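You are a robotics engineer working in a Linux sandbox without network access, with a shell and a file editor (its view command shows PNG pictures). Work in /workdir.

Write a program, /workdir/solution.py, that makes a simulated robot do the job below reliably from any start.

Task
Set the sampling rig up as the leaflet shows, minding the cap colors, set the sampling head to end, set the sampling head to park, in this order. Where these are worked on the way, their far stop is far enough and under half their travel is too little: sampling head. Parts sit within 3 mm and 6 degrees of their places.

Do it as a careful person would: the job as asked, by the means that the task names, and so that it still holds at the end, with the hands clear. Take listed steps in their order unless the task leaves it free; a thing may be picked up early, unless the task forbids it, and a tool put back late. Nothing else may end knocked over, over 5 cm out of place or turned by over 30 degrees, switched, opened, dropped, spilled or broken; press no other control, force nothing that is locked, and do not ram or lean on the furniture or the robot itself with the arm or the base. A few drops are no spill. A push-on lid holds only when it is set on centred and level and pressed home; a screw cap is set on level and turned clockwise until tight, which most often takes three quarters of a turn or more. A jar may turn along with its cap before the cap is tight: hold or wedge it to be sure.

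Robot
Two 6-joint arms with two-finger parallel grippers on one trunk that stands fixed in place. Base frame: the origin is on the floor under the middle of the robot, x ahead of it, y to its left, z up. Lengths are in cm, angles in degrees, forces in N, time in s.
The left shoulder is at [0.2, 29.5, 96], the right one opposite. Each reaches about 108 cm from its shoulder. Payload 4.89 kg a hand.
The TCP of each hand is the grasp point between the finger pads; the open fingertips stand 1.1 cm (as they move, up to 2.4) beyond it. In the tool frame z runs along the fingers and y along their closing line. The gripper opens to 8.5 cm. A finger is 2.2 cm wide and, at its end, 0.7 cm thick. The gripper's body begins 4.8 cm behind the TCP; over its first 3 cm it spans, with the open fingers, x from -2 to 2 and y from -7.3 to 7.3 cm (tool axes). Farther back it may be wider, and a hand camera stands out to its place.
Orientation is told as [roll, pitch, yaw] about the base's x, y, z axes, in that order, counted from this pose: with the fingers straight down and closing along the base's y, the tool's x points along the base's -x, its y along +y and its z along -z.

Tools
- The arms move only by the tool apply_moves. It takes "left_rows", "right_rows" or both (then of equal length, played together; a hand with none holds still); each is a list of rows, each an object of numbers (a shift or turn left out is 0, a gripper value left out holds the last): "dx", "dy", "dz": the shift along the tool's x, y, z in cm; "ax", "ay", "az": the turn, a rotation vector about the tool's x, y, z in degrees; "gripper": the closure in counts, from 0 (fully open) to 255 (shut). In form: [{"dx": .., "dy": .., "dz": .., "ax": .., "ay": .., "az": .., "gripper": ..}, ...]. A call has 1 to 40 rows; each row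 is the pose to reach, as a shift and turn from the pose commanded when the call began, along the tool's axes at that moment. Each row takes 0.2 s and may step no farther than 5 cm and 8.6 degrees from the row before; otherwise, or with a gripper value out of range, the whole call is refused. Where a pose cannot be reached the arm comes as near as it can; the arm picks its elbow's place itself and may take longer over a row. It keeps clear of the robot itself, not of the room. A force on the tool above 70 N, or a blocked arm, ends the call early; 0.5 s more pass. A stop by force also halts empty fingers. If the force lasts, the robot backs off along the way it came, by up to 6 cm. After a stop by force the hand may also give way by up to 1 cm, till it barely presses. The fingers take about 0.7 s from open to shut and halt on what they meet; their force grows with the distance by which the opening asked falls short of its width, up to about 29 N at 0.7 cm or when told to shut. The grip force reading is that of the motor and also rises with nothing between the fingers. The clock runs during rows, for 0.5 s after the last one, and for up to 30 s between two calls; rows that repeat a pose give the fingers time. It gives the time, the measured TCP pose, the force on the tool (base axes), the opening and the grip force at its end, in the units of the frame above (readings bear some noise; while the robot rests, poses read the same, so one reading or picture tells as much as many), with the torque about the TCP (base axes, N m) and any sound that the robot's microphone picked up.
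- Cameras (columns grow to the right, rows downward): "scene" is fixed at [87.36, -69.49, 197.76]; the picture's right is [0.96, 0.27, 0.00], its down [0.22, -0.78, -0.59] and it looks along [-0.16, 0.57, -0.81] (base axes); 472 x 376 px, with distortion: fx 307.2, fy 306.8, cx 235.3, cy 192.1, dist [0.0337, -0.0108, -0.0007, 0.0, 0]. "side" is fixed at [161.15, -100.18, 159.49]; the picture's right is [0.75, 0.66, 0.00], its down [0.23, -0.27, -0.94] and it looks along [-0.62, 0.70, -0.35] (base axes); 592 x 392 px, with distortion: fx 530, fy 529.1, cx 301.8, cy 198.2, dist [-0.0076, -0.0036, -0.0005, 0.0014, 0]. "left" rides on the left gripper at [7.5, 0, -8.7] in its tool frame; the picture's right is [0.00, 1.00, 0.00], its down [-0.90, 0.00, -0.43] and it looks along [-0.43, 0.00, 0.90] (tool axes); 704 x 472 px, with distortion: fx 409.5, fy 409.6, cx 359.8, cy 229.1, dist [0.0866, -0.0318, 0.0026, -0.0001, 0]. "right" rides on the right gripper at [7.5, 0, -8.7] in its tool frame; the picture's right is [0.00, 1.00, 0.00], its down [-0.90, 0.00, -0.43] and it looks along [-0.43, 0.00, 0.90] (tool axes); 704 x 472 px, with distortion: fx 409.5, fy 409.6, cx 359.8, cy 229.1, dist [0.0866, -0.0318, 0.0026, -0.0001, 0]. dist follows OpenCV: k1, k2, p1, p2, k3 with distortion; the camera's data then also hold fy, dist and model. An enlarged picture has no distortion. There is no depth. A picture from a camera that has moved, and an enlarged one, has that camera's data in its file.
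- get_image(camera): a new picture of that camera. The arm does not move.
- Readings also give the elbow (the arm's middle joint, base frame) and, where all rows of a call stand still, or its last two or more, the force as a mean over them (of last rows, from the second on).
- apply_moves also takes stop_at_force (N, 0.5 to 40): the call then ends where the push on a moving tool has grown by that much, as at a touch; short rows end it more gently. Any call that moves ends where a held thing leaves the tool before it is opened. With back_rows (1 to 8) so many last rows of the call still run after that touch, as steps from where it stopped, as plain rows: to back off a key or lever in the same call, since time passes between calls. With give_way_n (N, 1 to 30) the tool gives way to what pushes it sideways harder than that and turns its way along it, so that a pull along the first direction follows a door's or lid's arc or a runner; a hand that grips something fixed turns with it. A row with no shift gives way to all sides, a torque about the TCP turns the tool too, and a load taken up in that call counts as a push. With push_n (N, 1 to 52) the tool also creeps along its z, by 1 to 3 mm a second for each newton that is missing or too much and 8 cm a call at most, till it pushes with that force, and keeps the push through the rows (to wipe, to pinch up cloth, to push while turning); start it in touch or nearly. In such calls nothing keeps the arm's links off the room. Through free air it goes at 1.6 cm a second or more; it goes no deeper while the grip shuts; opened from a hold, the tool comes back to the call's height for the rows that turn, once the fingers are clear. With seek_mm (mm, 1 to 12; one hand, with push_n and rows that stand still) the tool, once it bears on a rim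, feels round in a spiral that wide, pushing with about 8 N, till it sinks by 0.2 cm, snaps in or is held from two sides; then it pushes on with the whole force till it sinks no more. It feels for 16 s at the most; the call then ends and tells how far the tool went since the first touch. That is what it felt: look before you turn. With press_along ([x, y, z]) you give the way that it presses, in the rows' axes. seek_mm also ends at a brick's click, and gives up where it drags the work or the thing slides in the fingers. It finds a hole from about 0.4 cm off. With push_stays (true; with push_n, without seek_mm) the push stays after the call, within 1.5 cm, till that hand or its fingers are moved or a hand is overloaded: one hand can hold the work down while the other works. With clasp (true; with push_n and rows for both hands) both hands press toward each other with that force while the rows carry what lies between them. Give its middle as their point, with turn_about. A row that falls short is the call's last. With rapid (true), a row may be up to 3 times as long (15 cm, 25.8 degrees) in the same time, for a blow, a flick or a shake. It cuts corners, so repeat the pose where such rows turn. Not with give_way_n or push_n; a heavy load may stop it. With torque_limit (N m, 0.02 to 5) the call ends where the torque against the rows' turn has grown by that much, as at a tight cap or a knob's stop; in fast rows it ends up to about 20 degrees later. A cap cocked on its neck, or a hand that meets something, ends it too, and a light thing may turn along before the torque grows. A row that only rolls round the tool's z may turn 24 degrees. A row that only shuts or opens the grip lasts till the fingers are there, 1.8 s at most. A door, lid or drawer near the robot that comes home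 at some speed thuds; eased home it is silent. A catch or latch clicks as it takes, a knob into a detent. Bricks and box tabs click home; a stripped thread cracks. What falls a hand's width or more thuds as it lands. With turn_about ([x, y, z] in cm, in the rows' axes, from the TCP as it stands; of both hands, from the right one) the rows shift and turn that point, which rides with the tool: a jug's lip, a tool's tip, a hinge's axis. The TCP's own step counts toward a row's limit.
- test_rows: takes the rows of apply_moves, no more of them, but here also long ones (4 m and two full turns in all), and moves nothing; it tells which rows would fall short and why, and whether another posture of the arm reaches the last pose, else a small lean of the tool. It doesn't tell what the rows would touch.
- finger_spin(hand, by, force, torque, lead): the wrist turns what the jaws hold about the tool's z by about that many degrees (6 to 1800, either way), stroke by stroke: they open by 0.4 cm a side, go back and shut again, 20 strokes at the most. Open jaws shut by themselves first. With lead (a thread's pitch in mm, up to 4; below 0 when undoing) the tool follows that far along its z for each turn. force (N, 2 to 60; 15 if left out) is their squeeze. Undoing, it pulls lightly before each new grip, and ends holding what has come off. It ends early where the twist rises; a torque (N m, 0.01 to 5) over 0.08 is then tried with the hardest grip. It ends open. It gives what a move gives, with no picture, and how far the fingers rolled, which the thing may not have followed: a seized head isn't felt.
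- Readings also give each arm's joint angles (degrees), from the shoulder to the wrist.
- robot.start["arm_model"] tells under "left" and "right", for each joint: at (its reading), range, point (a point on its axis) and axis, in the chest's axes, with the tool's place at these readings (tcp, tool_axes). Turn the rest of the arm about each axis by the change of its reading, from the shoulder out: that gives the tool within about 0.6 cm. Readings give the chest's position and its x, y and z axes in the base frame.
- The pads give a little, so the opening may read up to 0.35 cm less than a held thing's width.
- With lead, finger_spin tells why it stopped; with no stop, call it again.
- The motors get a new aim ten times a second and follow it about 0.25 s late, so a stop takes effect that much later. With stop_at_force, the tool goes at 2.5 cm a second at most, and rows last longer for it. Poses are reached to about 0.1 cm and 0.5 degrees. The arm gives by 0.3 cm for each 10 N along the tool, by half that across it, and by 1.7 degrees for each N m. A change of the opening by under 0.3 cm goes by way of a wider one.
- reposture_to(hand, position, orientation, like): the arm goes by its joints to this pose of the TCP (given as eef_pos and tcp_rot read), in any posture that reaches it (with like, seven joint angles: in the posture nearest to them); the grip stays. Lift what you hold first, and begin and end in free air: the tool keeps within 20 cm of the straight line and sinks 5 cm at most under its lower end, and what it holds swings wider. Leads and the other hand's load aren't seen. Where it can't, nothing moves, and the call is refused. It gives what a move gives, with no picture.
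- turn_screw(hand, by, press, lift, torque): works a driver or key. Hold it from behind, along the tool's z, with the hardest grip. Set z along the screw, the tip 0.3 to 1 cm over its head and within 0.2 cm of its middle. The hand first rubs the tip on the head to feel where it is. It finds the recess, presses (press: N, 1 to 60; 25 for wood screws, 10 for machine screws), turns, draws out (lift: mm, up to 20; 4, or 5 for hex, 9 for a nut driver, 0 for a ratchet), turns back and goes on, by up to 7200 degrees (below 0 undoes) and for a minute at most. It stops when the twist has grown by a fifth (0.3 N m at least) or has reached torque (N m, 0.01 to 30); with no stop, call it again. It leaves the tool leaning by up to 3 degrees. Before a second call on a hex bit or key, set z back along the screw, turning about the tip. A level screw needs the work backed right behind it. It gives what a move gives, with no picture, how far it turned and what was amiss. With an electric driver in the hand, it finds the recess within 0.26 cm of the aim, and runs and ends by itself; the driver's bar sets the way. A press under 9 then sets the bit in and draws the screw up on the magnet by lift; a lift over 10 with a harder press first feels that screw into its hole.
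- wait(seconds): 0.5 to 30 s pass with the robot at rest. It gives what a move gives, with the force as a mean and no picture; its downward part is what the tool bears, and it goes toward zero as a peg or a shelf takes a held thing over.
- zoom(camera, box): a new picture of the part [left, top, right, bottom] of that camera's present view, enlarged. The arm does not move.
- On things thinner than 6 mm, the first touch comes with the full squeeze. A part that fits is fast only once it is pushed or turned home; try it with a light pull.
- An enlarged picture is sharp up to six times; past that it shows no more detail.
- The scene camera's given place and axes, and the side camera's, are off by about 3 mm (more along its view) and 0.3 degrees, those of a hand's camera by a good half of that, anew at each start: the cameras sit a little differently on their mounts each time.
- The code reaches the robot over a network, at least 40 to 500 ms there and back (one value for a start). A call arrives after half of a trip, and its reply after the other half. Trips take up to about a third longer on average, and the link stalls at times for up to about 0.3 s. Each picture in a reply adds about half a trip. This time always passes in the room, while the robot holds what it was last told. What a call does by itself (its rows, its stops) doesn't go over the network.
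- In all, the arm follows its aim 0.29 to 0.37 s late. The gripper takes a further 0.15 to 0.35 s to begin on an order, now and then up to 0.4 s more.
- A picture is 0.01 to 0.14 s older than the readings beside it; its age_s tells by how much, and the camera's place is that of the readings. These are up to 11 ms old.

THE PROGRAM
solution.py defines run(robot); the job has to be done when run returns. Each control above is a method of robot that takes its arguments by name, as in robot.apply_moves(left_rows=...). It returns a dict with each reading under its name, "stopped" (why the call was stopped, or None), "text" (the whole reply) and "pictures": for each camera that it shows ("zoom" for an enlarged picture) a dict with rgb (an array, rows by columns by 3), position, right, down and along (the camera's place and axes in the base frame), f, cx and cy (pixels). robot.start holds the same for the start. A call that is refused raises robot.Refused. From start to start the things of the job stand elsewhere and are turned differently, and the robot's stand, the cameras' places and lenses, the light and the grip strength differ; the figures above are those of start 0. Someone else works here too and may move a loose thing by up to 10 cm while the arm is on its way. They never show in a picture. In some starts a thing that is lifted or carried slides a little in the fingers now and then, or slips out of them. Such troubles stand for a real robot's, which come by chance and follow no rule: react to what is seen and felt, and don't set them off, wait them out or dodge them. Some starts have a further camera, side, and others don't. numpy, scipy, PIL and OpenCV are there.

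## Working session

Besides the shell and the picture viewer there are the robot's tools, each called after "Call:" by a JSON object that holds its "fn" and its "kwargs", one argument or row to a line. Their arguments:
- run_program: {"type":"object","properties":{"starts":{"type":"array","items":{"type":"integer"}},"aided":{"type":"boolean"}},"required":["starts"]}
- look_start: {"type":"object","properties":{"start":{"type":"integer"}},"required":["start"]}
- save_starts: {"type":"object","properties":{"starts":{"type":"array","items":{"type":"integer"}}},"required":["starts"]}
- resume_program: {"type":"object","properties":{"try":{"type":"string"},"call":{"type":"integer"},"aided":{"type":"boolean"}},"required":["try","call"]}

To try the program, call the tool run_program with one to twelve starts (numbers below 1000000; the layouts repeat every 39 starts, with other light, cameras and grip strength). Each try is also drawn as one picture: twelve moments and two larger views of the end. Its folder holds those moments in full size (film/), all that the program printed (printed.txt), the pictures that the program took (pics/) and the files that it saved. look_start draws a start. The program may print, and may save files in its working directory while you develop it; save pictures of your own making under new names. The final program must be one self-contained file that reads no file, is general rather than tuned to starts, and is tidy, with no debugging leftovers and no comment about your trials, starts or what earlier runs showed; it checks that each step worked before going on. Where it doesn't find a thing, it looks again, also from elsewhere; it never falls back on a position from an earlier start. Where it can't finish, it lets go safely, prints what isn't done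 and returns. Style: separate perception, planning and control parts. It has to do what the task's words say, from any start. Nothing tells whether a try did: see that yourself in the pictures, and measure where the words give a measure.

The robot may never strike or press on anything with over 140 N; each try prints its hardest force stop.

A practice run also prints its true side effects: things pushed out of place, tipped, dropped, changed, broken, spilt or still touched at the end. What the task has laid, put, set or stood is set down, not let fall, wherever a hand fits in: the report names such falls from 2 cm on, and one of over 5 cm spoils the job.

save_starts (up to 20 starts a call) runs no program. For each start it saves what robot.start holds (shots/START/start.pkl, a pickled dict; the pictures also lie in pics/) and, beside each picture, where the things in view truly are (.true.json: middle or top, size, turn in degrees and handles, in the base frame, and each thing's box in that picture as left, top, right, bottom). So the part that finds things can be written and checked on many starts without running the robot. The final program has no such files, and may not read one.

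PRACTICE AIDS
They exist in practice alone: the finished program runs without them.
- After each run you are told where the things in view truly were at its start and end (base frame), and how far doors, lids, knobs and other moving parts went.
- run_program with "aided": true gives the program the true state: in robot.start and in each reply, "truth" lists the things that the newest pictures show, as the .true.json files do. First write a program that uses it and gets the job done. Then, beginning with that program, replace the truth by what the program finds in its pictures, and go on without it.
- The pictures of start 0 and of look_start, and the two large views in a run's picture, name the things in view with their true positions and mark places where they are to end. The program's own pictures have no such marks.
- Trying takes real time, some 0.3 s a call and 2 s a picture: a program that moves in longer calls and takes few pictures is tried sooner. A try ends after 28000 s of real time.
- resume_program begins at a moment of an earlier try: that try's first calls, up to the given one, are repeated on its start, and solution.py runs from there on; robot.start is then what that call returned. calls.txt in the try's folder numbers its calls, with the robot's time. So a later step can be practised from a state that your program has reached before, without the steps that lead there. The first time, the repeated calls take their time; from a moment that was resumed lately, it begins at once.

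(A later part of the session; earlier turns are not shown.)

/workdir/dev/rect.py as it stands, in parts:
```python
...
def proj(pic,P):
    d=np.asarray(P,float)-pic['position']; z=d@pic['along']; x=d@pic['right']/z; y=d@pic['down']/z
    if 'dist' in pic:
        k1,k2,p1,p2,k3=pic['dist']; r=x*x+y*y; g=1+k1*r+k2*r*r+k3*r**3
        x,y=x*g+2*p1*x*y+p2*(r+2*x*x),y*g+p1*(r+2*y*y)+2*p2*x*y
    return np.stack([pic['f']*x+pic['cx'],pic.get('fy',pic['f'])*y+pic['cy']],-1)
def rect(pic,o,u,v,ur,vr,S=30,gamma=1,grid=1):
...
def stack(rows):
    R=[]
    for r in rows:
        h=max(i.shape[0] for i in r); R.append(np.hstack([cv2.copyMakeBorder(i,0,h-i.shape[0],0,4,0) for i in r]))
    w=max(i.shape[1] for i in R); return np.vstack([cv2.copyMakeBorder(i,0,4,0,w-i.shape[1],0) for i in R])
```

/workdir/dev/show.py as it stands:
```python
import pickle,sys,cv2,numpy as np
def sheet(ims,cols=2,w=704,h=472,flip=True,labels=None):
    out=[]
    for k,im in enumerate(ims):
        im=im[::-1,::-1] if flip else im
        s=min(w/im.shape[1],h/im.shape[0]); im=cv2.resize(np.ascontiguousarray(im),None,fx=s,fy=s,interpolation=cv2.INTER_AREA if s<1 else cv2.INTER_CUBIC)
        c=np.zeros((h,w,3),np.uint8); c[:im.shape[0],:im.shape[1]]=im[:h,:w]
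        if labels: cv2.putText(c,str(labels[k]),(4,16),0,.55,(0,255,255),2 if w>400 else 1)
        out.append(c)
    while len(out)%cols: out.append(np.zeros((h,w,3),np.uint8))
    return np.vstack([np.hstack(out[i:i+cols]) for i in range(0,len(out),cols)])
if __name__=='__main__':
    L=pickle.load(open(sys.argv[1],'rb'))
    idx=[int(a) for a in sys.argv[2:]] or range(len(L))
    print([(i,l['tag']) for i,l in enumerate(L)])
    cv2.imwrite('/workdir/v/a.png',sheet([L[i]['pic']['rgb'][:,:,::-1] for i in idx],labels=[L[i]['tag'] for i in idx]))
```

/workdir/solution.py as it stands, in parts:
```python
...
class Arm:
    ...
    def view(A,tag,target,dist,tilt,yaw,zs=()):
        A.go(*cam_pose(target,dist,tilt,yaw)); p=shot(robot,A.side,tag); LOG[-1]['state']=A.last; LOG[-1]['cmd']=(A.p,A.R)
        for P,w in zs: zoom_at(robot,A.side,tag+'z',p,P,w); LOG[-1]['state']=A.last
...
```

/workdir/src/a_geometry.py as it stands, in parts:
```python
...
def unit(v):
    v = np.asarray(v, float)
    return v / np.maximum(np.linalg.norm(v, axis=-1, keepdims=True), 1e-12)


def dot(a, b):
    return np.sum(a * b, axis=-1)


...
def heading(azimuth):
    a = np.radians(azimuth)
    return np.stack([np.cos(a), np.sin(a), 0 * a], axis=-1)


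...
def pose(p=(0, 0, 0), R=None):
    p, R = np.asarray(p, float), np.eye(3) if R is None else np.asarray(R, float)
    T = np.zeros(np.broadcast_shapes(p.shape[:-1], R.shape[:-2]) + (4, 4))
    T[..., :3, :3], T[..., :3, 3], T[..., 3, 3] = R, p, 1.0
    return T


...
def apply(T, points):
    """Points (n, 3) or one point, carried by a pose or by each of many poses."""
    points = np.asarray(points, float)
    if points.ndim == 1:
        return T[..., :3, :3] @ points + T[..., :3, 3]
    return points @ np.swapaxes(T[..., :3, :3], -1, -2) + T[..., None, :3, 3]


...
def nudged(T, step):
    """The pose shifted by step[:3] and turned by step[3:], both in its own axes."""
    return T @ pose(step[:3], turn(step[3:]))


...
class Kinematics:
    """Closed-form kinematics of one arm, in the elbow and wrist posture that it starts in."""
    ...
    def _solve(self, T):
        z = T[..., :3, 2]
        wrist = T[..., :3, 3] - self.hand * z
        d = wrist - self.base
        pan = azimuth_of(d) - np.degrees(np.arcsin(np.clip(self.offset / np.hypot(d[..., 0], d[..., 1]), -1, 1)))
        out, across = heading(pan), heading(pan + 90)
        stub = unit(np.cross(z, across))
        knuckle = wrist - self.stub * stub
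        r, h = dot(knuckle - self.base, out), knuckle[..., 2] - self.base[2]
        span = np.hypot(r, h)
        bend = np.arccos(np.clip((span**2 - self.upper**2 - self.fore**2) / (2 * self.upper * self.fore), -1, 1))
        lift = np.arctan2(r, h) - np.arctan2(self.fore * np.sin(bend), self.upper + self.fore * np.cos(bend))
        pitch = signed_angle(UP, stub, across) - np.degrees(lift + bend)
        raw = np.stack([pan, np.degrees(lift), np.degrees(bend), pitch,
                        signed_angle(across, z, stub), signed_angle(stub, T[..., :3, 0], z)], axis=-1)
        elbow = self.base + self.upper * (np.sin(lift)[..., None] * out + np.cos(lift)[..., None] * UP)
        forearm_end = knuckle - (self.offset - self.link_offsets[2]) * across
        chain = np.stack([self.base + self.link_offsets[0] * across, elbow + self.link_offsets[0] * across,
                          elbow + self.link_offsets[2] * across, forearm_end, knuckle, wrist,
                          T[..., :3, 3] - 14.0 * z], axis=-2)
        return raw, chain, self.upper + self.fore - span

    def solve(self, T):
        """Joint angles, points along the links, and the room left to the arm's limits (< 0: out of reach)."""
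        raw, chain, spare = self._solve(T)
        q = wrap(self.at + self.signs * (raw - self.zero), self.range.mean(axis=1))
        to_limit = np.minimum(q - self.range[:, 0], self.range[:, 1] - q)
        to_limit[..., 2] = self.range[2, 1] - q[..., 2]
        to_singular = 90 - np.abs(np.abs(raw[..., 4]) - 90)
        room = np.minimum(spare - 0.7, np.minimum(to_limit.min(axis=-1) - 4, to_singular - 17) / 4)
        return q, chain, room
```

```bash
cd /workdir; python3 - <<'E'
import sys; sys.path.insert(0,'/workdir/src')
from a_geometry import *
import pickle
np.set_printoptions(precision=2,suppress=True,linewidth=160)
for n in (22,17):
  s=pickle.load(open(f'shots/{n}/start.pkl','rb')); K=Kinematics(s,'left')
  L=pickle.load(open(f'runs/006_start{n}/log.pkl','rb'))
  for l in L[:4 if n==22 else 0]:
    if 'cmd' in l: print(l['tag'],l['state']['left_joint angles'],K.solve(pose(*l['cmd']))[::2])
ref=None
for l in L:
    if l['tag']!='small': continue
    p=l['pic']; g=cv2.cvtColor(p['rgb'],cv2.COLOR_RGB2GRAY).astype('f4')
    pc,R=l['cmd']; camc=pc+R@[7.5,0,-8.73]
    # where the END label's corner region lands on the plate
    sys.path.insert(0,'/workdir/dev'); from rect import rect,proj
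    a=np.arange(-8,8,.04); P=np.array([57.5,16.5,92.2])+a[None,:,None]*[0,-1,0]+a[150:330,None,None]*[-1,0,0]
    def warp(p):
        m=proj(p,P).astype('f4'); return cv2.remap(g,m[...,0],m[...,1],cv2.INTER_CUBIC)
    w=warp(p)
    if ref is None: ref=w
    M=cv2.findTransformECC(ref,w,np.eye(2,3,dtype='f4'),cv2.MOTION_TRANSLATION)[1]
    print('eef-cmd',np.array(l['state']['left_eef_pos'])-pc,'cam-cmd',p['position']-camc,'along',p['along']*100,'plate shift',M[:,2]*.04)
E
```

```text
leaf1 [-107.9, -31.3, 0.0, 82.7, 43.1, 66.7, -109.4] (array([-108.14,  -31.31,   82.21,   42.8 ,   66.74, -109.81]), np.float64(12.436081985808581))
leaf2 [-132.5, -46.2, 0.0, 78.8, 21.8, 67.5, -116.8] (array([-39.79, -44.53,  89.47,  69.48,  90.08,   0.19]), np.float64(11.616500812175847))
head1 [-152.0, -60.5, 0.0, 69.7, 1.9, 84.2, -158.2] (array([-6.22, -3.32, 73.96, 67.21, 90.37, -6.21]), np.float64(15.705699039243317))
eef-cmd [-0.02 -0.01 -0.03] cam-cmd [ 0.01 -0.04 -0.02] along [ 42.12   0.07 -90.7 ] plate shift [ 0. -0.]
eef-cmd [0.02 0.   0.07] cam-cmd [ 0.04 -0.06  0.07] along [ 42.1    0.06 -90.71] plate shift [0.03 0.03]
eef-cmd [-0.08  0.    0.07] cam-cmd [-0.06 -0.06  0.07] along [ 42.11   0.06 -90.7 ] plate shift [0.02 0.02]
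eef-cmd [-0.02  0.03  0.06] cam-cmd [ 0.03 -0.04  0.05] along [ 42.12   0.04 -90.7 ] plate shift [0.03 0.01]
eef-cmd [-0.01 -0.01 -0.  ] cam-cmd [ 0.02 -0.06  0.01] along [ 42.1    0.06 -90.71] plate shift [0.04 0.01]
eef-cmd [-0.02 -0.04 -0.  ] cam-cmd [-0.01 -0.12 -0.01] along [ 42.15   0.06 -90.68] plate shift [0.05 0.02]
eef-cmd [-0.02 -0.05  0.02] cam-cmd [-0.   -0.1   0.02] along [ 42.12   0.07 -90.69] plate shift [0.01 0.02]
eef-cmd [-0.02 -0.07 -0.  ] cam-cmd [-0.   -0.12  0.01] along [ 42.13  -0.05 -90.69] plate shift [0.04 0.01]
```

View /workdir/runs/006_start22/film.png

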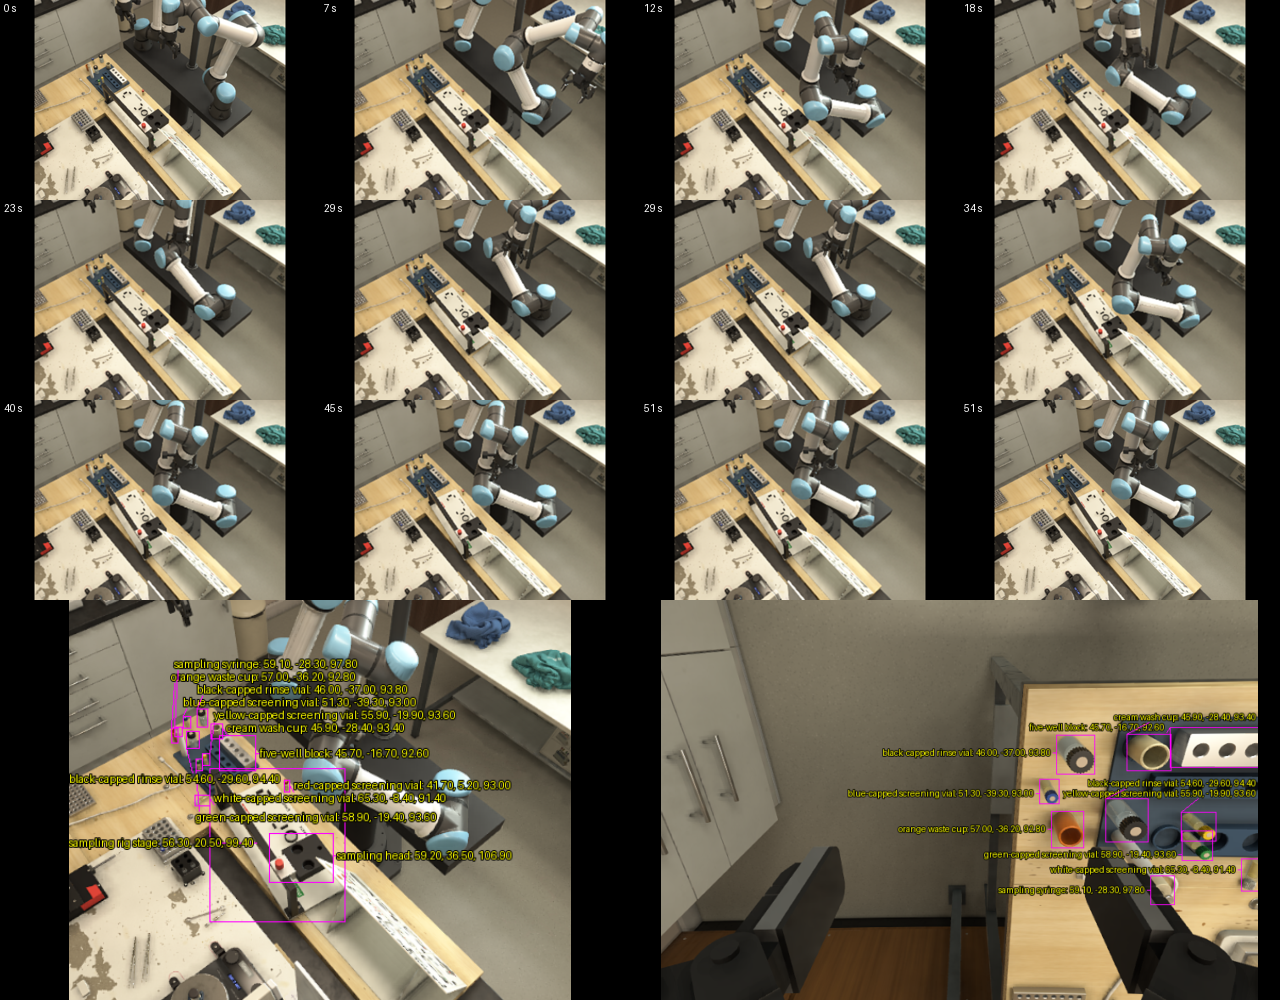

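```bash
cd /workdir; python3 - <<'E'
import re
p='src/a_geometry.py'; s=open(p).read()
s=s.replace("""        return raw, chain, self.upper + self.fore - span
""","""        return raw, chain, np.minimum(self.upper + self.fore - span - 0.7, np.hypot(d[..., 0], d[..., 1]) - 24)
""").replace("np.minimum(spare - 0.7, np","np.minimum(spare, np")
open(p,'w').write(s)
E
cat > src/c_views.py <<'E'
from a_geometry import *  # build: drop

# =====================================================================================
# Perception: pictures, and fitting solids to their outlines
# =====================================================================================


class View:
    """An undistorted picture with the pose of its camera (x right, y down, z along)."""

    def __init__(self, picture, camera=None):
        self.camera = camera
        self.f, self.centre = float(picture["f"]), np.array([picture["cx"], picture["cy"]], float)
        self.rgb = np.ascontiguousarray(picture["rgb"])
        if np.any(picture.get("dist", 0)):
            def matrix(fy):
                return np.array([[self.f, 0, self.centre[0]], [0, fy, self.centre[1]], [0, 0, 1]])
            maps = cv2.initUndistortRectifyMap(matrix(picture.get("fy", self.f)), np.array(picture["dist"], float), None,
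                                               matrix(self.f), self.rgb.shape[1::-1], cv2.CV_32FC1)
            self.rgb = cv2.remap(self.rgb, *maps, cv2.INTER_CUBIC, borderMode=cv2.BORDER_REPLICATE)
        axes = np.stack([picture["right"], picture["down"], picture["along"]], axis=1)
        self.reported = pose(picture["position"], Rotation.from_matrix(axes).as_matrix())
        self.T = self.reported
        self.size = np.array(self.rgb.shape[1::-1])

    @property
    def eye(self):
        return self.T[:3, 3]

    def project(self, points, T=None):
        T = self.T if T is None else T
        local = (np.asarray(points, float) - T[:3, 3]) @ T[:3, :3]
        return self.centre + self.f * local[..., :2] / np.maximum(local[..., 2:], 0.5)

    def rays(self, uv):
        xy = (np.asarray(uv, float) - self.centre) / self.f
        return unit(np.concatenate([xy, np.ones_like(xy[..., :1])], axis=-1) @ self.T[:3, :3].T)

    def scale_at(self, point):
        """Pixels to the cm."""
        return self.f / max(dot(point - self.eye, self.T[:3, 2]), 0.5)

    def inside(self, uv, margin=2):
        return np.all((uv >= margin) & (uv <= self.size - 1 - margin), axis=-1)

    def rectified(self, T, x, y):
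        """The picture laid on the plane z = 0 of pose T, on the grid x (rows) by y (columns), and where it is seen."""
        grid = np.stack(np.broadcast_arrays(x[:, None], y[None, :], 0.0), axis=-1)
        uv = self.project(grid @ T[:3, :3].T + T[:3, 3]).astype(np.float32)
        return cv2.remap(self.rgb, uv[..., 0], uv[..., 1], cv2.INTER_LINEAR), self.inside(uv)


def sample(image, uv):
    uv = np.asarray(uv, float)
    return ndimage.map_coordinates(image, [uv[..., 1], uv[..., 0]], order=1, mode="nearest")


def circle(radius, z, centre=(0.0, 0.0), count=32):
    return heading(np.arange(count) * 360.0 / count) * radius + [centre[0], centre[1], z]


def cylinder_corners(radius, low, high, centre=(0.0, 0.0)):
    return np.vstack([circle(radius, low, centre), circle(radius, high, centre)])


def box_corners(low, high):
    return np.array(list(itertools.product(*zip(low, high))), float)


def outline(view, corners, T, spacing=2.5):
    """Points (in the solid's own axes) along the outline of a convex solid, and their outward normals in the picture."""
    uv = view.project(apply(T, corners))
    order = cv2.convexHull(uv.astype(np.float32), clockwise=False, returnPoints=False)[:, 0]
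    order = np.append(order, order[0])
    steps = np.diff(uv[order], axis=0)
    run = np.concatenate([[0.0], np.cumsum(np.linalg.norm(steps, axis=1))])
    at = (np.arange(np.clip(int(run[-1] / spacing), 8, 160)) + 0.5)
    at *= run[-1] / len(at)
    side = np.clip(np.searchsorted(run, at) - 1, 0, len(steps) - 1)
    share = ((at - run[side]) / np.maximum(np.diff(run)[side], 1e-9))[:, None]
    points = corners[order[side]] * (1 - share) + corners[order[side + 1]] * share
    return points, unit(steps[side][:, ::-1] * [1, -1])


def find_edges(image, uv, normals, reach):
    """Where the image falls most steeply going outward: the offset (pixels) and the height of that step."""
    along = np.arange(-np.ceil(reach) - 2, np.ceil(reach) + 2.1, 0.5)
    profile = sample(image, uv[:, None] + along[:, None] * normals[:, None])
    fall = -ndimage.gaussian_filter1d(profile, 1.6, axis=1, order=1)
    nearness = np.exp(-0.5 * (along / (1.5 * reach)) ** 2)
    best = 4 + np.argmax((fall * nearness)[:, 4:-4], axis=1)
    rows = np.arange(len(uv))
    before, peak, after = (fall[rows, best + k] for k in (-1, 0, 1))
    fraction = np.clip(0.5 * (before - after) / np.minimum(before - 2 * peak + after, -1e-9), -1, 1)
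    return along[best] + 0.5 * fraction, profile[rows, best - 4] - profile[rows, best + 4]


@dataclass
class Marks:
    """Outline points of a solid, with the lines in one picture on which they were found."""
    view: View
    points: np.ndarray
    normals: np.ndarray
    found: np.ndarray
    sought: int

    def misfit(self, T, camera=None):
        return dot(self.view.project(apply(T, self.points), camera) - self.found, self.normals)


def mark_edges(view, image, points, normals, T, reach, least_step):
    uv = view.project(apply(T, points))
    offset, step = find_edges(image, uv, normals, reach)
    seen = view.inside(uv, reach + 2)
    keep = seen & (step > least_step)
    return Marks(view, points[keep], normals[keep], (uv + offset[:, None] * normals)[keep], int(seen.sum()))


def robust_solve(misfit, count, prior, width=1.0):
    """Least squares that sets outliers aside. prior(x) gives further residuals that are always believed."""
    x = np.zeros(count)
    for _ in range(6):
        r, p = misfit(x), prior(x)
        columns = [x + 1e-3 * e for e in np.eye(count)]
        J = np.stack([misfit(c) - r for c in columns], axis=1) / 1e-3
        P = np.stack([prior(c) - p for c in columns], axis=1) / 1e-3
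        w = 1 / (1 + (r / width) ** 2)
        information = J.T @ (w[:, None] * J) + P.T @ P + 1e-6 * np.eye(count)
        x = x - np.linalg.solve(information, J.T @ (w * r) + P.T @ p)
    return x, information
E
cat > dev/fitstage.py <<'E'
import sys,pickle; sys.path[:0]=['/workdir/src','/workdir/dev']
from c_views import *
np.set_printoptions(precision=3,suppress=True,linewidth=160)
L=pickle.load(open('runs/006_start17/log.pkl','rb'))
views=[View(l['pic']) for l in L if l['tag'].startswith('stage')]
P=dict(z=92.3,ex=4,ey=-16.5,px=4,py=16.2,lw=1.,ll=2.5,rx=-3.6,r1=5.,r2=.2,ro=2.1,rh=.8,bx=-3.6,by=-12.,si=2.15,so=2.75,sh=.6,sc=.2,sy=6.,sl=.8,ei=7.65,eo=8.25,el=1.2,hx=10.,hy=23.)
names=list(P)
def shapes(P):
    g=type('G',(),P); o=[]
    o.append(box_corners((g.ex-g.lw,g.ey-g.ll,0),(g.ex+g.lw,g.ey+g.ll,0))[::2]); o.append(box_corners((g.px-g.lw,g.py-g.ll,0),(g.px+g.lw,g.py+g.ll,0))[::2])
    for r in (g.r1,g.r2): o.append(cylinder_corners(g.ro,0,g.rh,(g.rx,r)))
    for s in(1,-1):
        for t in (1,-1):
            prof=[(g.si,0),(g.si,g.sh-g.sc),(g.si+g.sc,g.sh),(g.so,g.sh),(g.so,0)]
            o.append(np.array([(g.bx+s*a,g.by+t*g.sy+u*g.sl,z) for a,z in prof for u in(1,-1)]))
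        prof=[(g.ei,0),(g.ei,g.sh-g.sc),(g.ei+g.sc,g.sh),(g.eo,g.sh),(g.eo,0)]
        o.append(np.array([(g.bx+u*g.el,g.by+s*a,z) for a,z in prof for u in(1,-1)]))
    return [a+[59.5,22.5,g.z] for a in o]
def samples(view,C):
    uv=view.project(C); h=cv2.convexHull(uv.astype('f4'),clockwise=False,returnPoints=False)[:,0]; I=[]
    for a,b in zip(h,np.roll(h,-1)):
        d=uv[b]-uv[a]; n=max(1,int(np.linalg.norm(d)/3))
        for t in (np.arange(n)+.5)/n: I.append((a,b,t,*unit(d[::-1]*[1,-1])))
    I=np.array(I); return I[:,0].astype(int),I[:,1].astype(int),I[:,2:3],I[:,3:]
mount=np.zeros(6); x0=np.array([P[k] for k in names])
for it,reach in enumerate((.5,.3,.2,.12,.1)):
    S=shapes(P); obs=[]
    for vi,v in enumerate(views):
        v.T=nudged(v.reported,mount); img=-v.rgb.min(2).astype('f4')/255
        for k,C in enumerate(S):
            a,b,t,n=samples(v,C); uv=v.project(C[a]*(1-t)+C[b]*t); r=max(2,reach*v.scale_at(C[0]))
            off,st=find_edges(img,uv,n,r); ok=v.inside(uv,8)&(st>.15)
            if ok.mean()>.5: obs.append((vi,k,a[ok],b[ok],t[ok],n[ok],(uv+off[:,None]*n)[ok]))
    x=np.r_[[P[k] for k in names],mount,0,0]
    def res(d):
        y=x+d; S=shapes(dict(zip(names,y))); Ts=[nudged(v.reported,y[-8:-2]) for v in views]
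        return np.concatenate([dot(views[vi].project(S[k][a]*(1-t)+S[k][b]*t,Ts[vi])-f+(y[-2:] if views[vi].f>500 else 0),n) for vi,k,a,b,t,n,f in obs])
    d,H=robust_solve(res,len(x),lambda d:np.r_[((x+d)[:len(names)]-x0)*1,(x+d)[-8:-2]*[100,100,10,10,10,10]*0.1],.7)
    y=x+d; P=dict(zip(names,y)); mount=y[-8:-2]; r=res(d); print(np.median(abs(r)),len(r),mount,y[-2:])
print({k:round(float(v),3) for k,v in P.items()})
i=0
for vi in range(len(views)):
    n=sum(len(o[2]) for o in obs if o[0]==vi); N=np.vstack([o[5] for o in obs if o[0]==vi]); e=r[i:i+n]; ok=abs(e)<2; i+=n
    print(vi,views[vi].f,np.median(abs(e)).round(2),np.linalg.lstsq(N[ok],e[ok],rcond=None)[0]/views[vi].scale_at(S[2][0]))
E
python3 dev/fitstage.py
```

```text
0.3773420009646995 4071 [ 0.022 -0.072 -2.533 -0.118 -0.16  -0.054] [0.288 0.972]
0.22256947506621858 4432 [ 0.054 -0.026 -2.028 -0.07  -0.206 -0.072] [0.373 0.835]
0.21819540253194264 4419 [ 0.057 -0.025 -2.094 -0.068 -0.212 -0.071] [0.363 0.811]
0.21590900945840774 4372 [ 0.056 -0.026 -2.109 -0.069 -0.21  -0.07 ] [0.362 0.816]
0.21552246904813663 4353 [ 0.056 -0.025 -2.08  -0.068 -0.21  -0.069] [0.36  0.818]
{'z': 92.041, 'ex': 3.968, 'ey': -16.72, 'px': 3.952, 'py': 17.151, 'lw': 0.741, 'll': 2.598, 'rx': -4.156, 'r1': 5.468, 'r2': 0.445, 'ro': 2.13, 'rh': 0.968, 'bx': -4.163, 'by': -12.113, 'si': 2.167, 'so': 2.864, 'sh': 0.909, 'sc': 0.242, 'sy': 6.275, 'sl': 0.82, 'ei': 7.922, 'eo': 8.615, 'el': 1.239, 'hx': 10.0, 'hy': 23.0}
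0 409.5 0.13 [0.003 0.013]
1 968.6 0.29 [-0.019 -0.005]
2 409.5 0.26 [ 0.035 -0.016]
3 969.4 0.43 [ 0.029 -0.021]
4 409.5 0.15 [ 0.006 -0.017]
5 969.0 0.16 [-0.    -0.005]
6 409.5 0.22 [0.026 0.002]
7 969.4 0.34 [0.007 0.014]
8 409.5 0.19 [-0.01   0.011]
9 969.4 0.18 [-0.009  0.011]
10 409.5 0.16 [ 0.013 -0.01 ]
11 969.4 0.17 [ 0.008 -0.004]
12 409.5 0.14 [-0.009  0.   ]
13 970.2 0.22 [-0.004  0.001]
14 409.5 0.25 [-0.047  0.004]
```

```bash
cd /workdir; cat > dev/t1.py <<'E'
import sys,pickle; sys.path[:0]=['/workdir/src','/workdir/dev']
from c_views import *
np.set_printoptions(precision=3,suppress=True,linewidth=160)
for run in ('006_start17','004_start0'):
  L=pickle.load(open(f'runs/{run}/log.pkl','rb')); nat=None
  for l in L:
    v=View(l['pic'])
    if v.f<420: nat=v; continue
    if l['tag']=='small': break
    k=v.f/nat.f
    g=lambda a: cv2.cvtColor(a,cv2.COLOR_RGB2GRAY).astype('f4')
    uu,vv=np.meshgrid(np.arange(v.size[0]),np.arange(v.size[1])); uv=nat.project(v.eye+40*v.rays(np.stack([uu,vv],-1))).astype('f4')
    w=cv2.remap(g(nat.rgb),uv[...,0],uv[...,1],cv2.INTER_CUBIC); z=cv2.GaussianBlur(g(v.rgb),(0,0),k*.5)
    c,M=cv2.findTransformECC(z,w,np.eye(2,3,dtype='f4'),cv2.MOTION_AFFINE)
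    print(l['tag'],round(k,2),round(c,3),'shift(zoom px)',M@[352,236,1]-[352,236],'scale',M[0,0]-1,M[1,1]-1,l['pic']['cx'],l['pic']['cy'],v.size)
E
python3 dev/t1.py
```

```text
head1z 2.73 0.995 shift(zoom px) [-1.153 -1.128] scale -0.0027086139 -0.00039196014 346.5 234.5 [704 474]
head2z 2.73 0.995 shift(zoom px) [-0.808 -0.557] scale 0.00018405914 -0.001160264 351.0 237.8 [704 474]
head3z 2.73 0.994 shift(zoom px) [-0.739 -1.187] scale -0.001110673 -0.0023229122 337.3 202.9 [704 474]
stagez 2.37 0.997 shift(zoom px) [-0.682 -1.044] scale 0.00034224987 -0.0005481839 337.7 261.7 [704 474]
stagez 2.37 0.996 shift(zoom px) [-0.352 -0.898] scale 0.0006234646 -1.5735626e-05 360.4 259.9 [704 474]
stagez 2.37 0.98 shift(zoom px) [-0.501 -0.627] scale 6.592274e-05 -0.0005501509 370.3 256.2 [704 474]
stagez 2.37 0.994 shift(zoom px) [-0.563 -0.624] scale -2.270937e-05 -0.0012612343 374.1 244.8 [704 474]
stagez 2.37 0.996 shift(zoom px) [-0.442 -0.511] scale -0.00035107136 -0.0005199909 375.0 242.9 [704 474]
stagez 2.37 0.996 shift(zoom px) [-0.564 -0.484] scale 0.00093472004 -0.00012814999 366.5 219.3 [704 474]
stagez 2.37 0.996 shift(zoom px) [-0.271 -0.611] scale 0.00079631805 -0.00020033121 342.1 215.3 [704 474]
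head_top_z 2.95 0.995 shift(zoom px) [-0.844 -1.348] scale -0.00059628487 0.00035095215 319.5 -19.1 [704 474]
head_front_z 2.96 0.996 shift(zoom px) [-0.861 -0.814] scale 0.00025093555 -0.0007006526 264.7 187.2 [704 474]
stage_top_z 3.54 0.987 shift(zoom px) [-1.228 -1.493] scale 0.000744462 0.00056016445 444.3 200.4 [704 474]
stage_top_z2 3.54 0.987 shift(zoom px) [-1.084 -1.303] scale -0.00078213215 5.209446e-05 55.2 199.5 [704 474]
stage_front_z 2.54 0.992 shift(zoom px) [-0.65  -0.749] scale 7.1525574e-07 -0.0020519495 238.1 301.6 [704 474]
tray_top_z 2.22 0.996 shift(zoom px) [-0.54  -0.574] scale -0.00043976307 -0.0007492304 334.3 273.3 [704 474]
tray_front_z 2.23 0.994 shift(zoom px) [-0.427 -0.403] scale -0.00092977285 -0.004897177 234.9 348.0 [704 474]
syr_z 2.96 0.996 shift(zoom px) [-0.922 -0.744] scale -5.9247017e-05 5.6624413e-05 476.4 84.6 [704 474]
vials_z 4.43 0.996 shift(zoom px) [-1.002 -1.001] scale 0.0014015436 -0.003503561 824.6 459.3 [704 474]
syr_z2 2.73 0.994 shift(zoom px) [-0.896 -0.963] scale -0.00020873547 -0.0013097525 408.4 202.1 [704 474]
```

```bash
cd /workdir; sed -i 's/np.array(\[picture\["cx"\], picture\["cy"\]\], float)/np.array([picture["cx"], picture["cy"]], float) - 0.5/' src/c_views.py
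python3 - <<'E'
p='dev/fitstage.py'; s=open(p).read()
s=s.replace("(x+d)[-8:-2]*[100,100,10,10,10,10]*0.1]","(x+d)[-8:-2]*[30,30,300,30,30,30],(x+d)[-2:]*100]")
s=s.replace("z=92.3,ex=4,ey=-16.5,px=4,py=16.2,lw=1.,ll=2.5,rx=-3.6,r1=5.,r2=.2,ro=2.1,rh=.8,bx=-3.6,by=-12.,si=2.15,so=2.75,sh=.6,sc=.2,sy=6.,sl=.8,ei=7.65,eo=8.25","z=92.3,ex=3.7,ey=-16.2,px=3.7,py=16.2,lw=1.,ll=2.5,rx=-4,r1=5.,r2=.2,ro=2.1,rh=.9,bx=-4,by=-11.8,si=2.1,so=2.75,sh=.85,sc=.2,sy=6.,sl=.8,ei=7.6,eo=8.25")
s=s.replace("(.5,.3,.2,.12,.1)","(.25,.2,.15,.12,.1)")
s+='''
ims=[]
for v in views[1:8:2]:
    im=v.rgb[:,:,::-1].copy()
    for C in shapes(P):
        uv=v.project(C); cv2.polylines(im,[np.round(cv2.convexHull(uv.astype('f4'))*16).astype(int)],True,(0,255,0),1,cv2.LINE_AA,4)
    ims.append(im)
from show import sheet
cv2.imwrite('v/a.png',sheet(ims))
'''
open(p,'w').write(s)
E
python3 dev/fitstage.py
```

```text
0.23484973049744237 4459 [-0.058 -0.02  -0.     0.02  -0.115 -0.031] [-0.001  0.003]
0.2031147885382047 4667 [-0.044 -0.02  -0.     0.018 -0.137 -0.046] [-0.002  0.002]
0.20095871660594633 4696 [-0.043 -0.021 -0.     0.018 -0.138 -0.046] [-0.002  0.002]
0.20080939678389345 4695 [-0.043 -0.021 -0.     0.018 -0.138 -0.046] [-0.002  0.002]
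0.20092794080616933 4695 [-0.043 -0.021 -0.     0.018 -0.138 -0.046] [-0.002  0.002]
{'z': 92.037, 'ex': 3.428, 'ey': -16.257, 'px': 3.442, 'py': 16.176, 'lw': 0.984, 'll': 2.485, 'rx': -4.07, 'r1': 4.968, 'r2': 0.164, 'ro': 2.037, 'rh': 0.933, 'bx': -4.076, 'by': -11.85, 'si': 2.073, 'so': 2.742, 'sh': 0.869, 'sc': 0.239, 'sy': 6.003, 'sl': 0.785, 'ei': 7.58, 'eo': 8.241, 'el': 1.187, 'hx': 10.0, 'hy': 23.0}
0 409.5 0.14 [-0.009  0.023]
1 968.6 0.24 [-0.013 -0.003]
2 409.5 0.21 [ 0.014 -0.01 ]
3 969.4 0.49 [ 0.028 -0.027]
4 409.5 0.12 [-0.007 -0.004]
5 969.0 0.14 [ 0.    -0.006]
6 409.5 0.25 [0.005 0.023]
7 969.4 0.42 [0.001 0.025]
8 409.5 0.19 [-0.011  0.014]
9 969.4 0.15 [-0.004  0.006]
10 409.5 0.13 [0.004 0.001]
11 969.4 0.15 [ 0.009 -0.   ]
12 409.5 0.15 [-0.019  0.003]
13 970.2 0.2 [-0.004 -0.002]
14 409.5 0.3 [-0.061  0.013]
```

View /workdir/v/a.png

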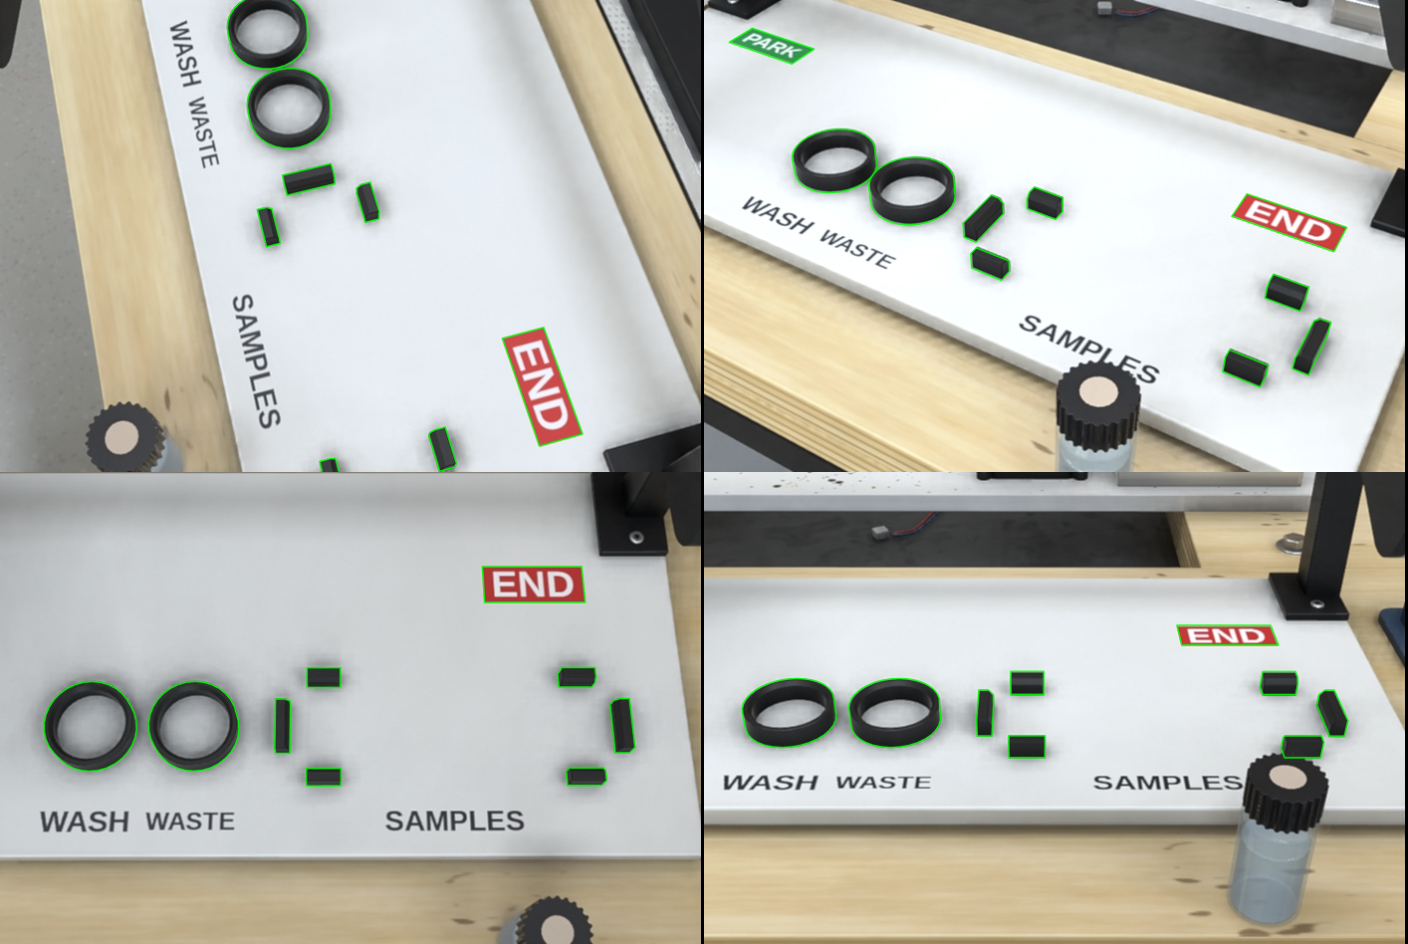

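```bash
cd /workdir; cat > dev/t2.py <<'E'
import sys,pickle; sys.path[:0]=['/workdir/src','/workdir/dev']
from c_views import *
from rect import rect,stack
L=pickle.load(open('runs/006_start17/log.pkl','rb'))
mount=np.array([-0.043,-0.021,0,0.018,-0.138,-0.046])
def pic(tag):
    l=[l for l in L if l['tag']==tag][0]; v=View(l['pic']); T=nudged(v.reported,mount)
    return dict(rgb=v.rgb,f=v.f,cx=v.centre[0],cy=v.centre[1],position=T[:3,3],right=T[:3,0],down=T[:3,1],along=T[:3,2])
o=np.array([59.5-.07,22.5-.04,92.04])
if __name__=='__main__':
  top=lambda t,z,ur,vr,S,g=.45: rect(pic(t),o+[0,0,z],[0,-1,0],[-1,0,0],ur,vr,S,g)
  front=lambda t,x,ur,vr,S,g=.45: rect(pic(t),o+[x,0,0],[0,-1,0],[0,0,-1],ur,vr,S,g)
  side=lambda t,y,ur,vr,S,g=.45: rect(pic(t),o+[0,y,0],[1,0,0],[0,0,-1],ur,vr,S,g)
  cv2.imwrite('v/a.png',stack([[top(t,15.5,(-22,-10),(-7,7),42) for t in('head1z','head2z','head3z')],[side('head3',11.6,(-7,12),(-22,2),28),front('head2',8,(-25,-8),(-22,2),28),side('head3',16.2,(-1,13),(-22,-10),34)]]))
E
python3 dev/t2.py
```

```text
(no output)
```

View /workdir/v/a.png

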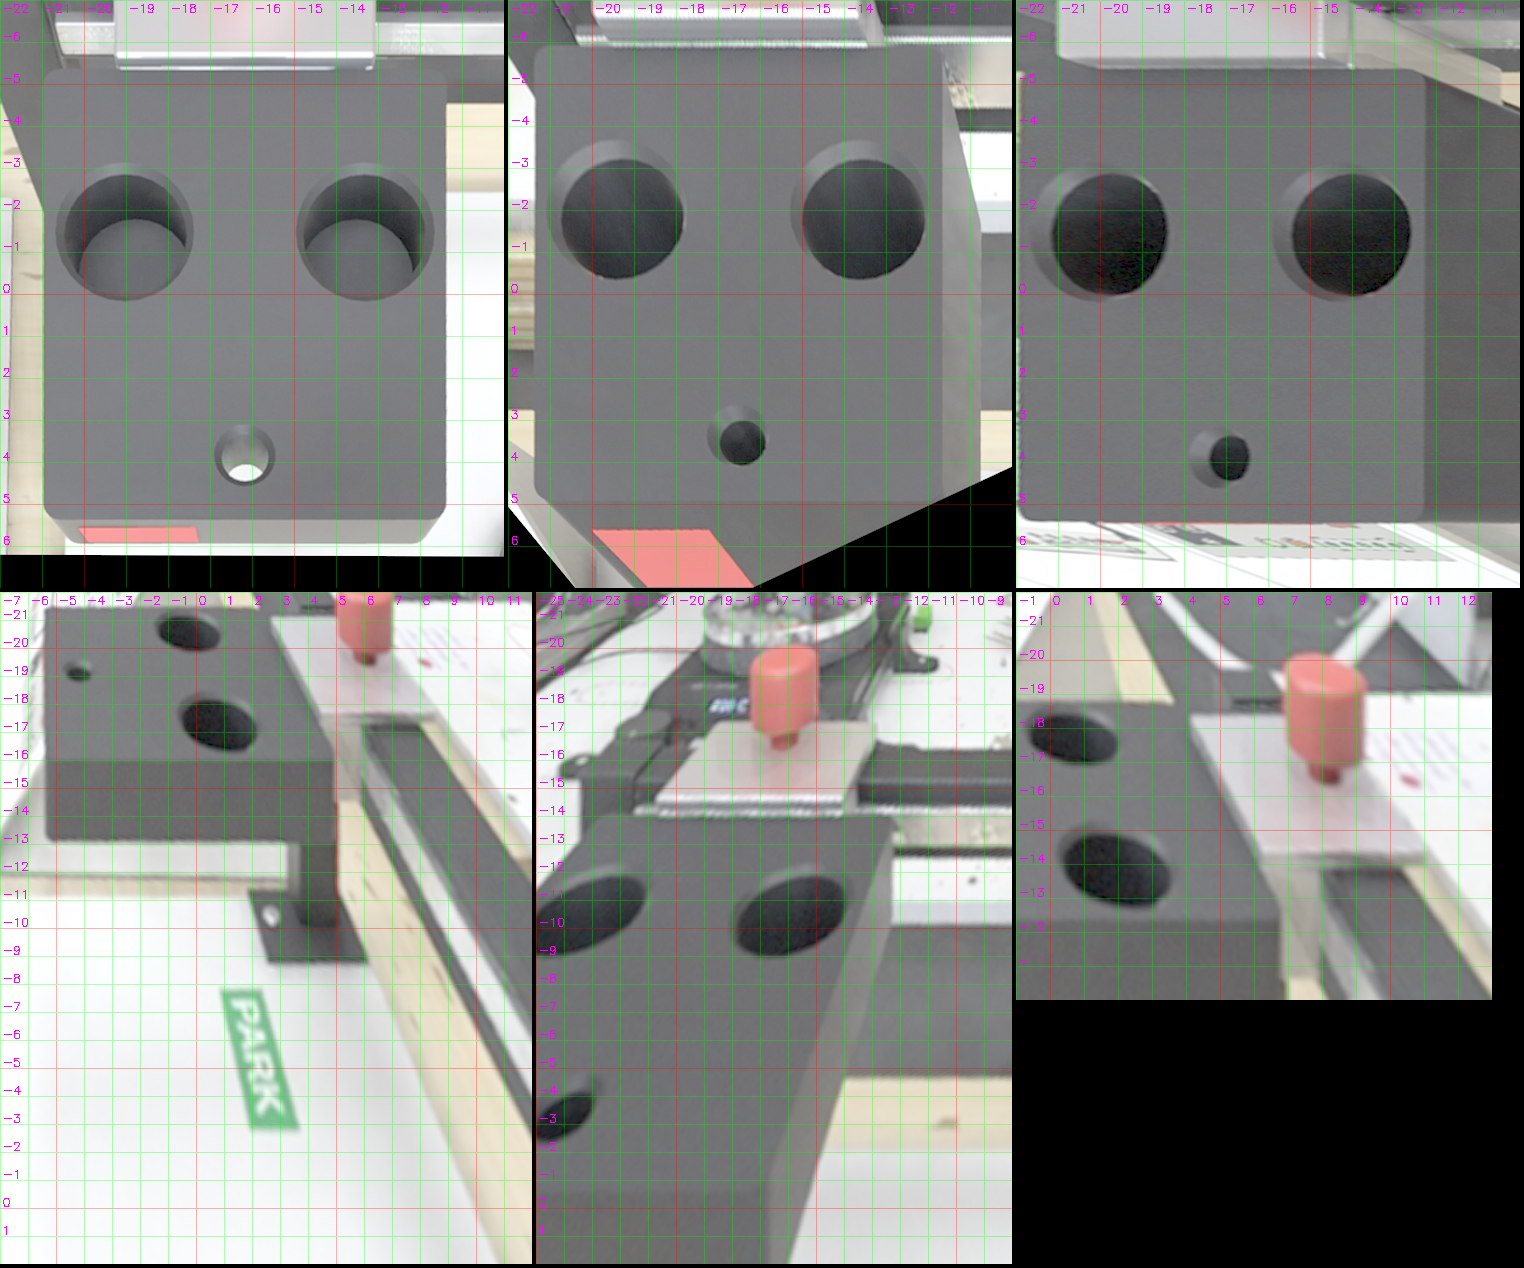

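```bash
cd /workdir; python3 - <<'E'
import sys; sys.path[:0]=['/workdir/src','/workdir/dev']
from t2 import *
cv2.imwrite('v/a.png',stack([[pic(t)['rgb'][:,:,::-1] for t in ('leaf1','leaf2')]]))
E
```

```text
(no output)
```

View /workdir/v/a.png

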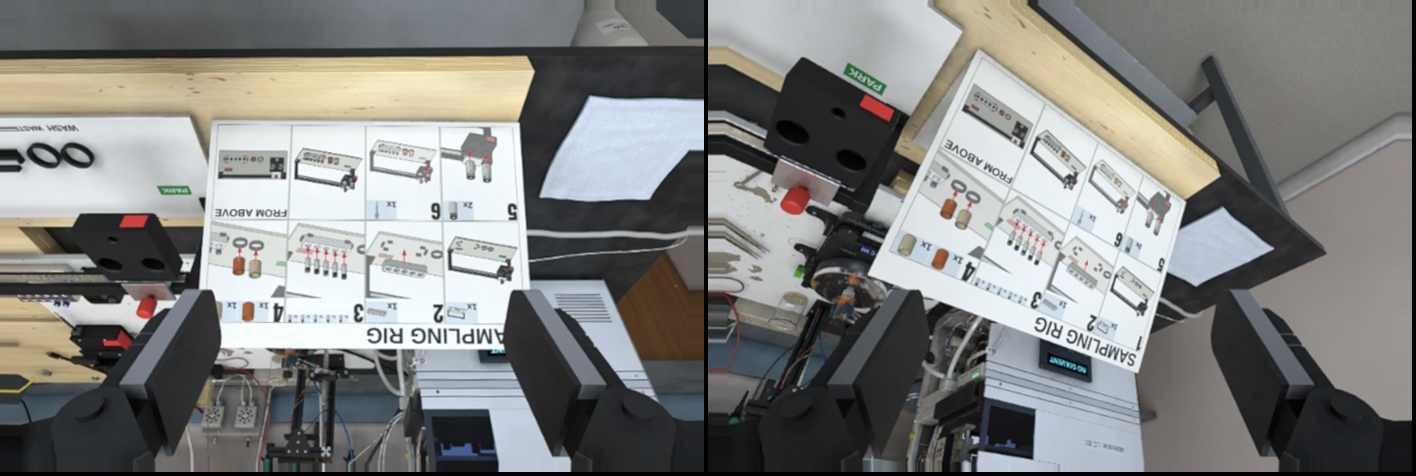

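```bash
cd /workdir; python3 - <<'E'
import sys; sys.path[:0]=['/workdir/src','/workdir/dev']
from t2 import *
np.set_printoptions(precision=2,suppress=True)
def ray(p,u): d=p['along']+p['right']*(u[0]-p['cx'])/p['f']+p['down']*(u[1]-p['cy'])/p['f']; return p['position'],unit(d)
def tri(rs):
    A=sum(np.eye(3)-np.outer(d,d) for _,d in rs); b=sum((np.eye(3)-np.outer(d,d))@o for o,d in rs); x=np.linalg.solve(A,b)
    return x,[np.linalg.norm(np.cross(x-o,d)) for o,d in rs]
a,b=pic('leaf1'),pic('leaf2'); tray=np.array([57.5,-14.5,90.7])
for n,u,v in [('bottom right',(212,122),(979-708,51)),('bottom left',(520,122),(1187-708,198)),('S of title... G',(375,335),(1012-708,325)),('3',(358,312),(1003-708,296)),('arrow tip yellow',(309,245),(1012-708,214)),('wood corner',(533,71),(1220-708,176))]:
    x,e=tri([ray(a,u),ray(b,v)]); print(n,x-tray,np.round(e,2))
p0,_=tri([ray(a,(212,122)),ray(b,(271,51))]); p1,_=tri([ray(a,(375,335)),ray(b,(304,325))])
up=unit((p1-p0)*[1,0,1]); print(up,np.degrees(np.arctan2(up[0],up[2])))
cv2.imwrite('v/a.png',stack([[rect(q,p0,[0,-1,0],-up,(-46,2),(-33,2),17,1,2) for q in (a,b)]]))
E
```

```text
bottom right [-7.06 62.65  0.96] [0.02 0.02]
bottom left [ -6.44 104.68  -0.01] [0.31 0.31]
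S of title... G [15.49 84.83 21.58] [0.33 0.33]
3 [14.79 82.34 18.04] [0.16 0.16]
arrow tip yellow [ 3.32 75.73 13.72] [0.3 0.3]
wood corner [-13.61 104.24   0.13] [0.05 0.05]
[0.74 0.   0.67] 47.573634870265764
```

View /workdir/v/a.png

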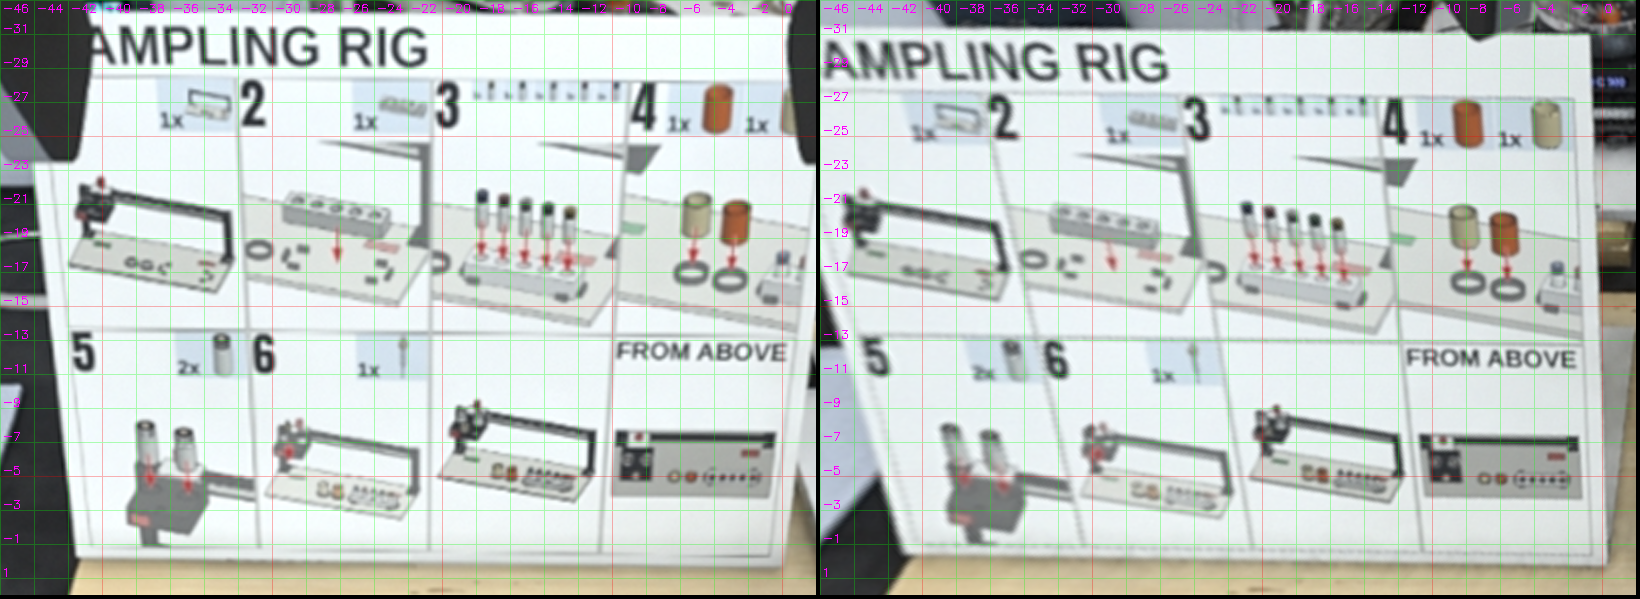

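```bash
cd /workdir; python3 - <<'E'
import sys; sys.path[:0]=['/workdir/src','/workdir/dev']
from t2 import *
from rect import proj
a,b=pic('leaf1'),pic('leaf2'); tray=np.array([57.5,-14.5,90.7])
def w(p,x0,t,bl):
    up=np.array([np.sin(np.radians(t)),0,np.cos(np.radians(t))])
    P=tray+[x0,62.6,0]+np.arange(2,38,.15)[None,:,None]*[0,1,0]+np.arange(2,24,.15)[:,None,None]*up
    m=proj(p,P).astype('f4'); g=cv2.remap(cv2.GaussianBlur(p['rgb'][...,1].astype('f4'),(0,0),bl),m[...,0],m[...,1],1); g-=g.mean(); return g/np.linalg.norm(g)
best=max(((w(a,x,t,2)*w(b,x,t,2)).sum(),x,t) for x in np.arange(-9,-5,.4) for t in range(20,50,2)); print(best)
r=optimize.minimize(lambda q:-(w(a,*q,1)*w(b,*q,1)).sum(),best[1:],method='Nelder-Mead'); print(r.x,r.fun)
x0,t=r.x; up=np.array([np.sin(np.radians(t)),0,np.cos(np.radians(t))])
cv2.imwrite('v/a.png',stack([[rect(q,tray+[x0,0,0],[0,-1,0],-up,(-107,-60),(-35,2),17,1,2) for q in (a,b)]]))
E
```

```text
(np.float32(0.9784898), np.float64(-6.999999999999998), 30)
[-6.8256744  29.94187097] -0.9777435660362244
```

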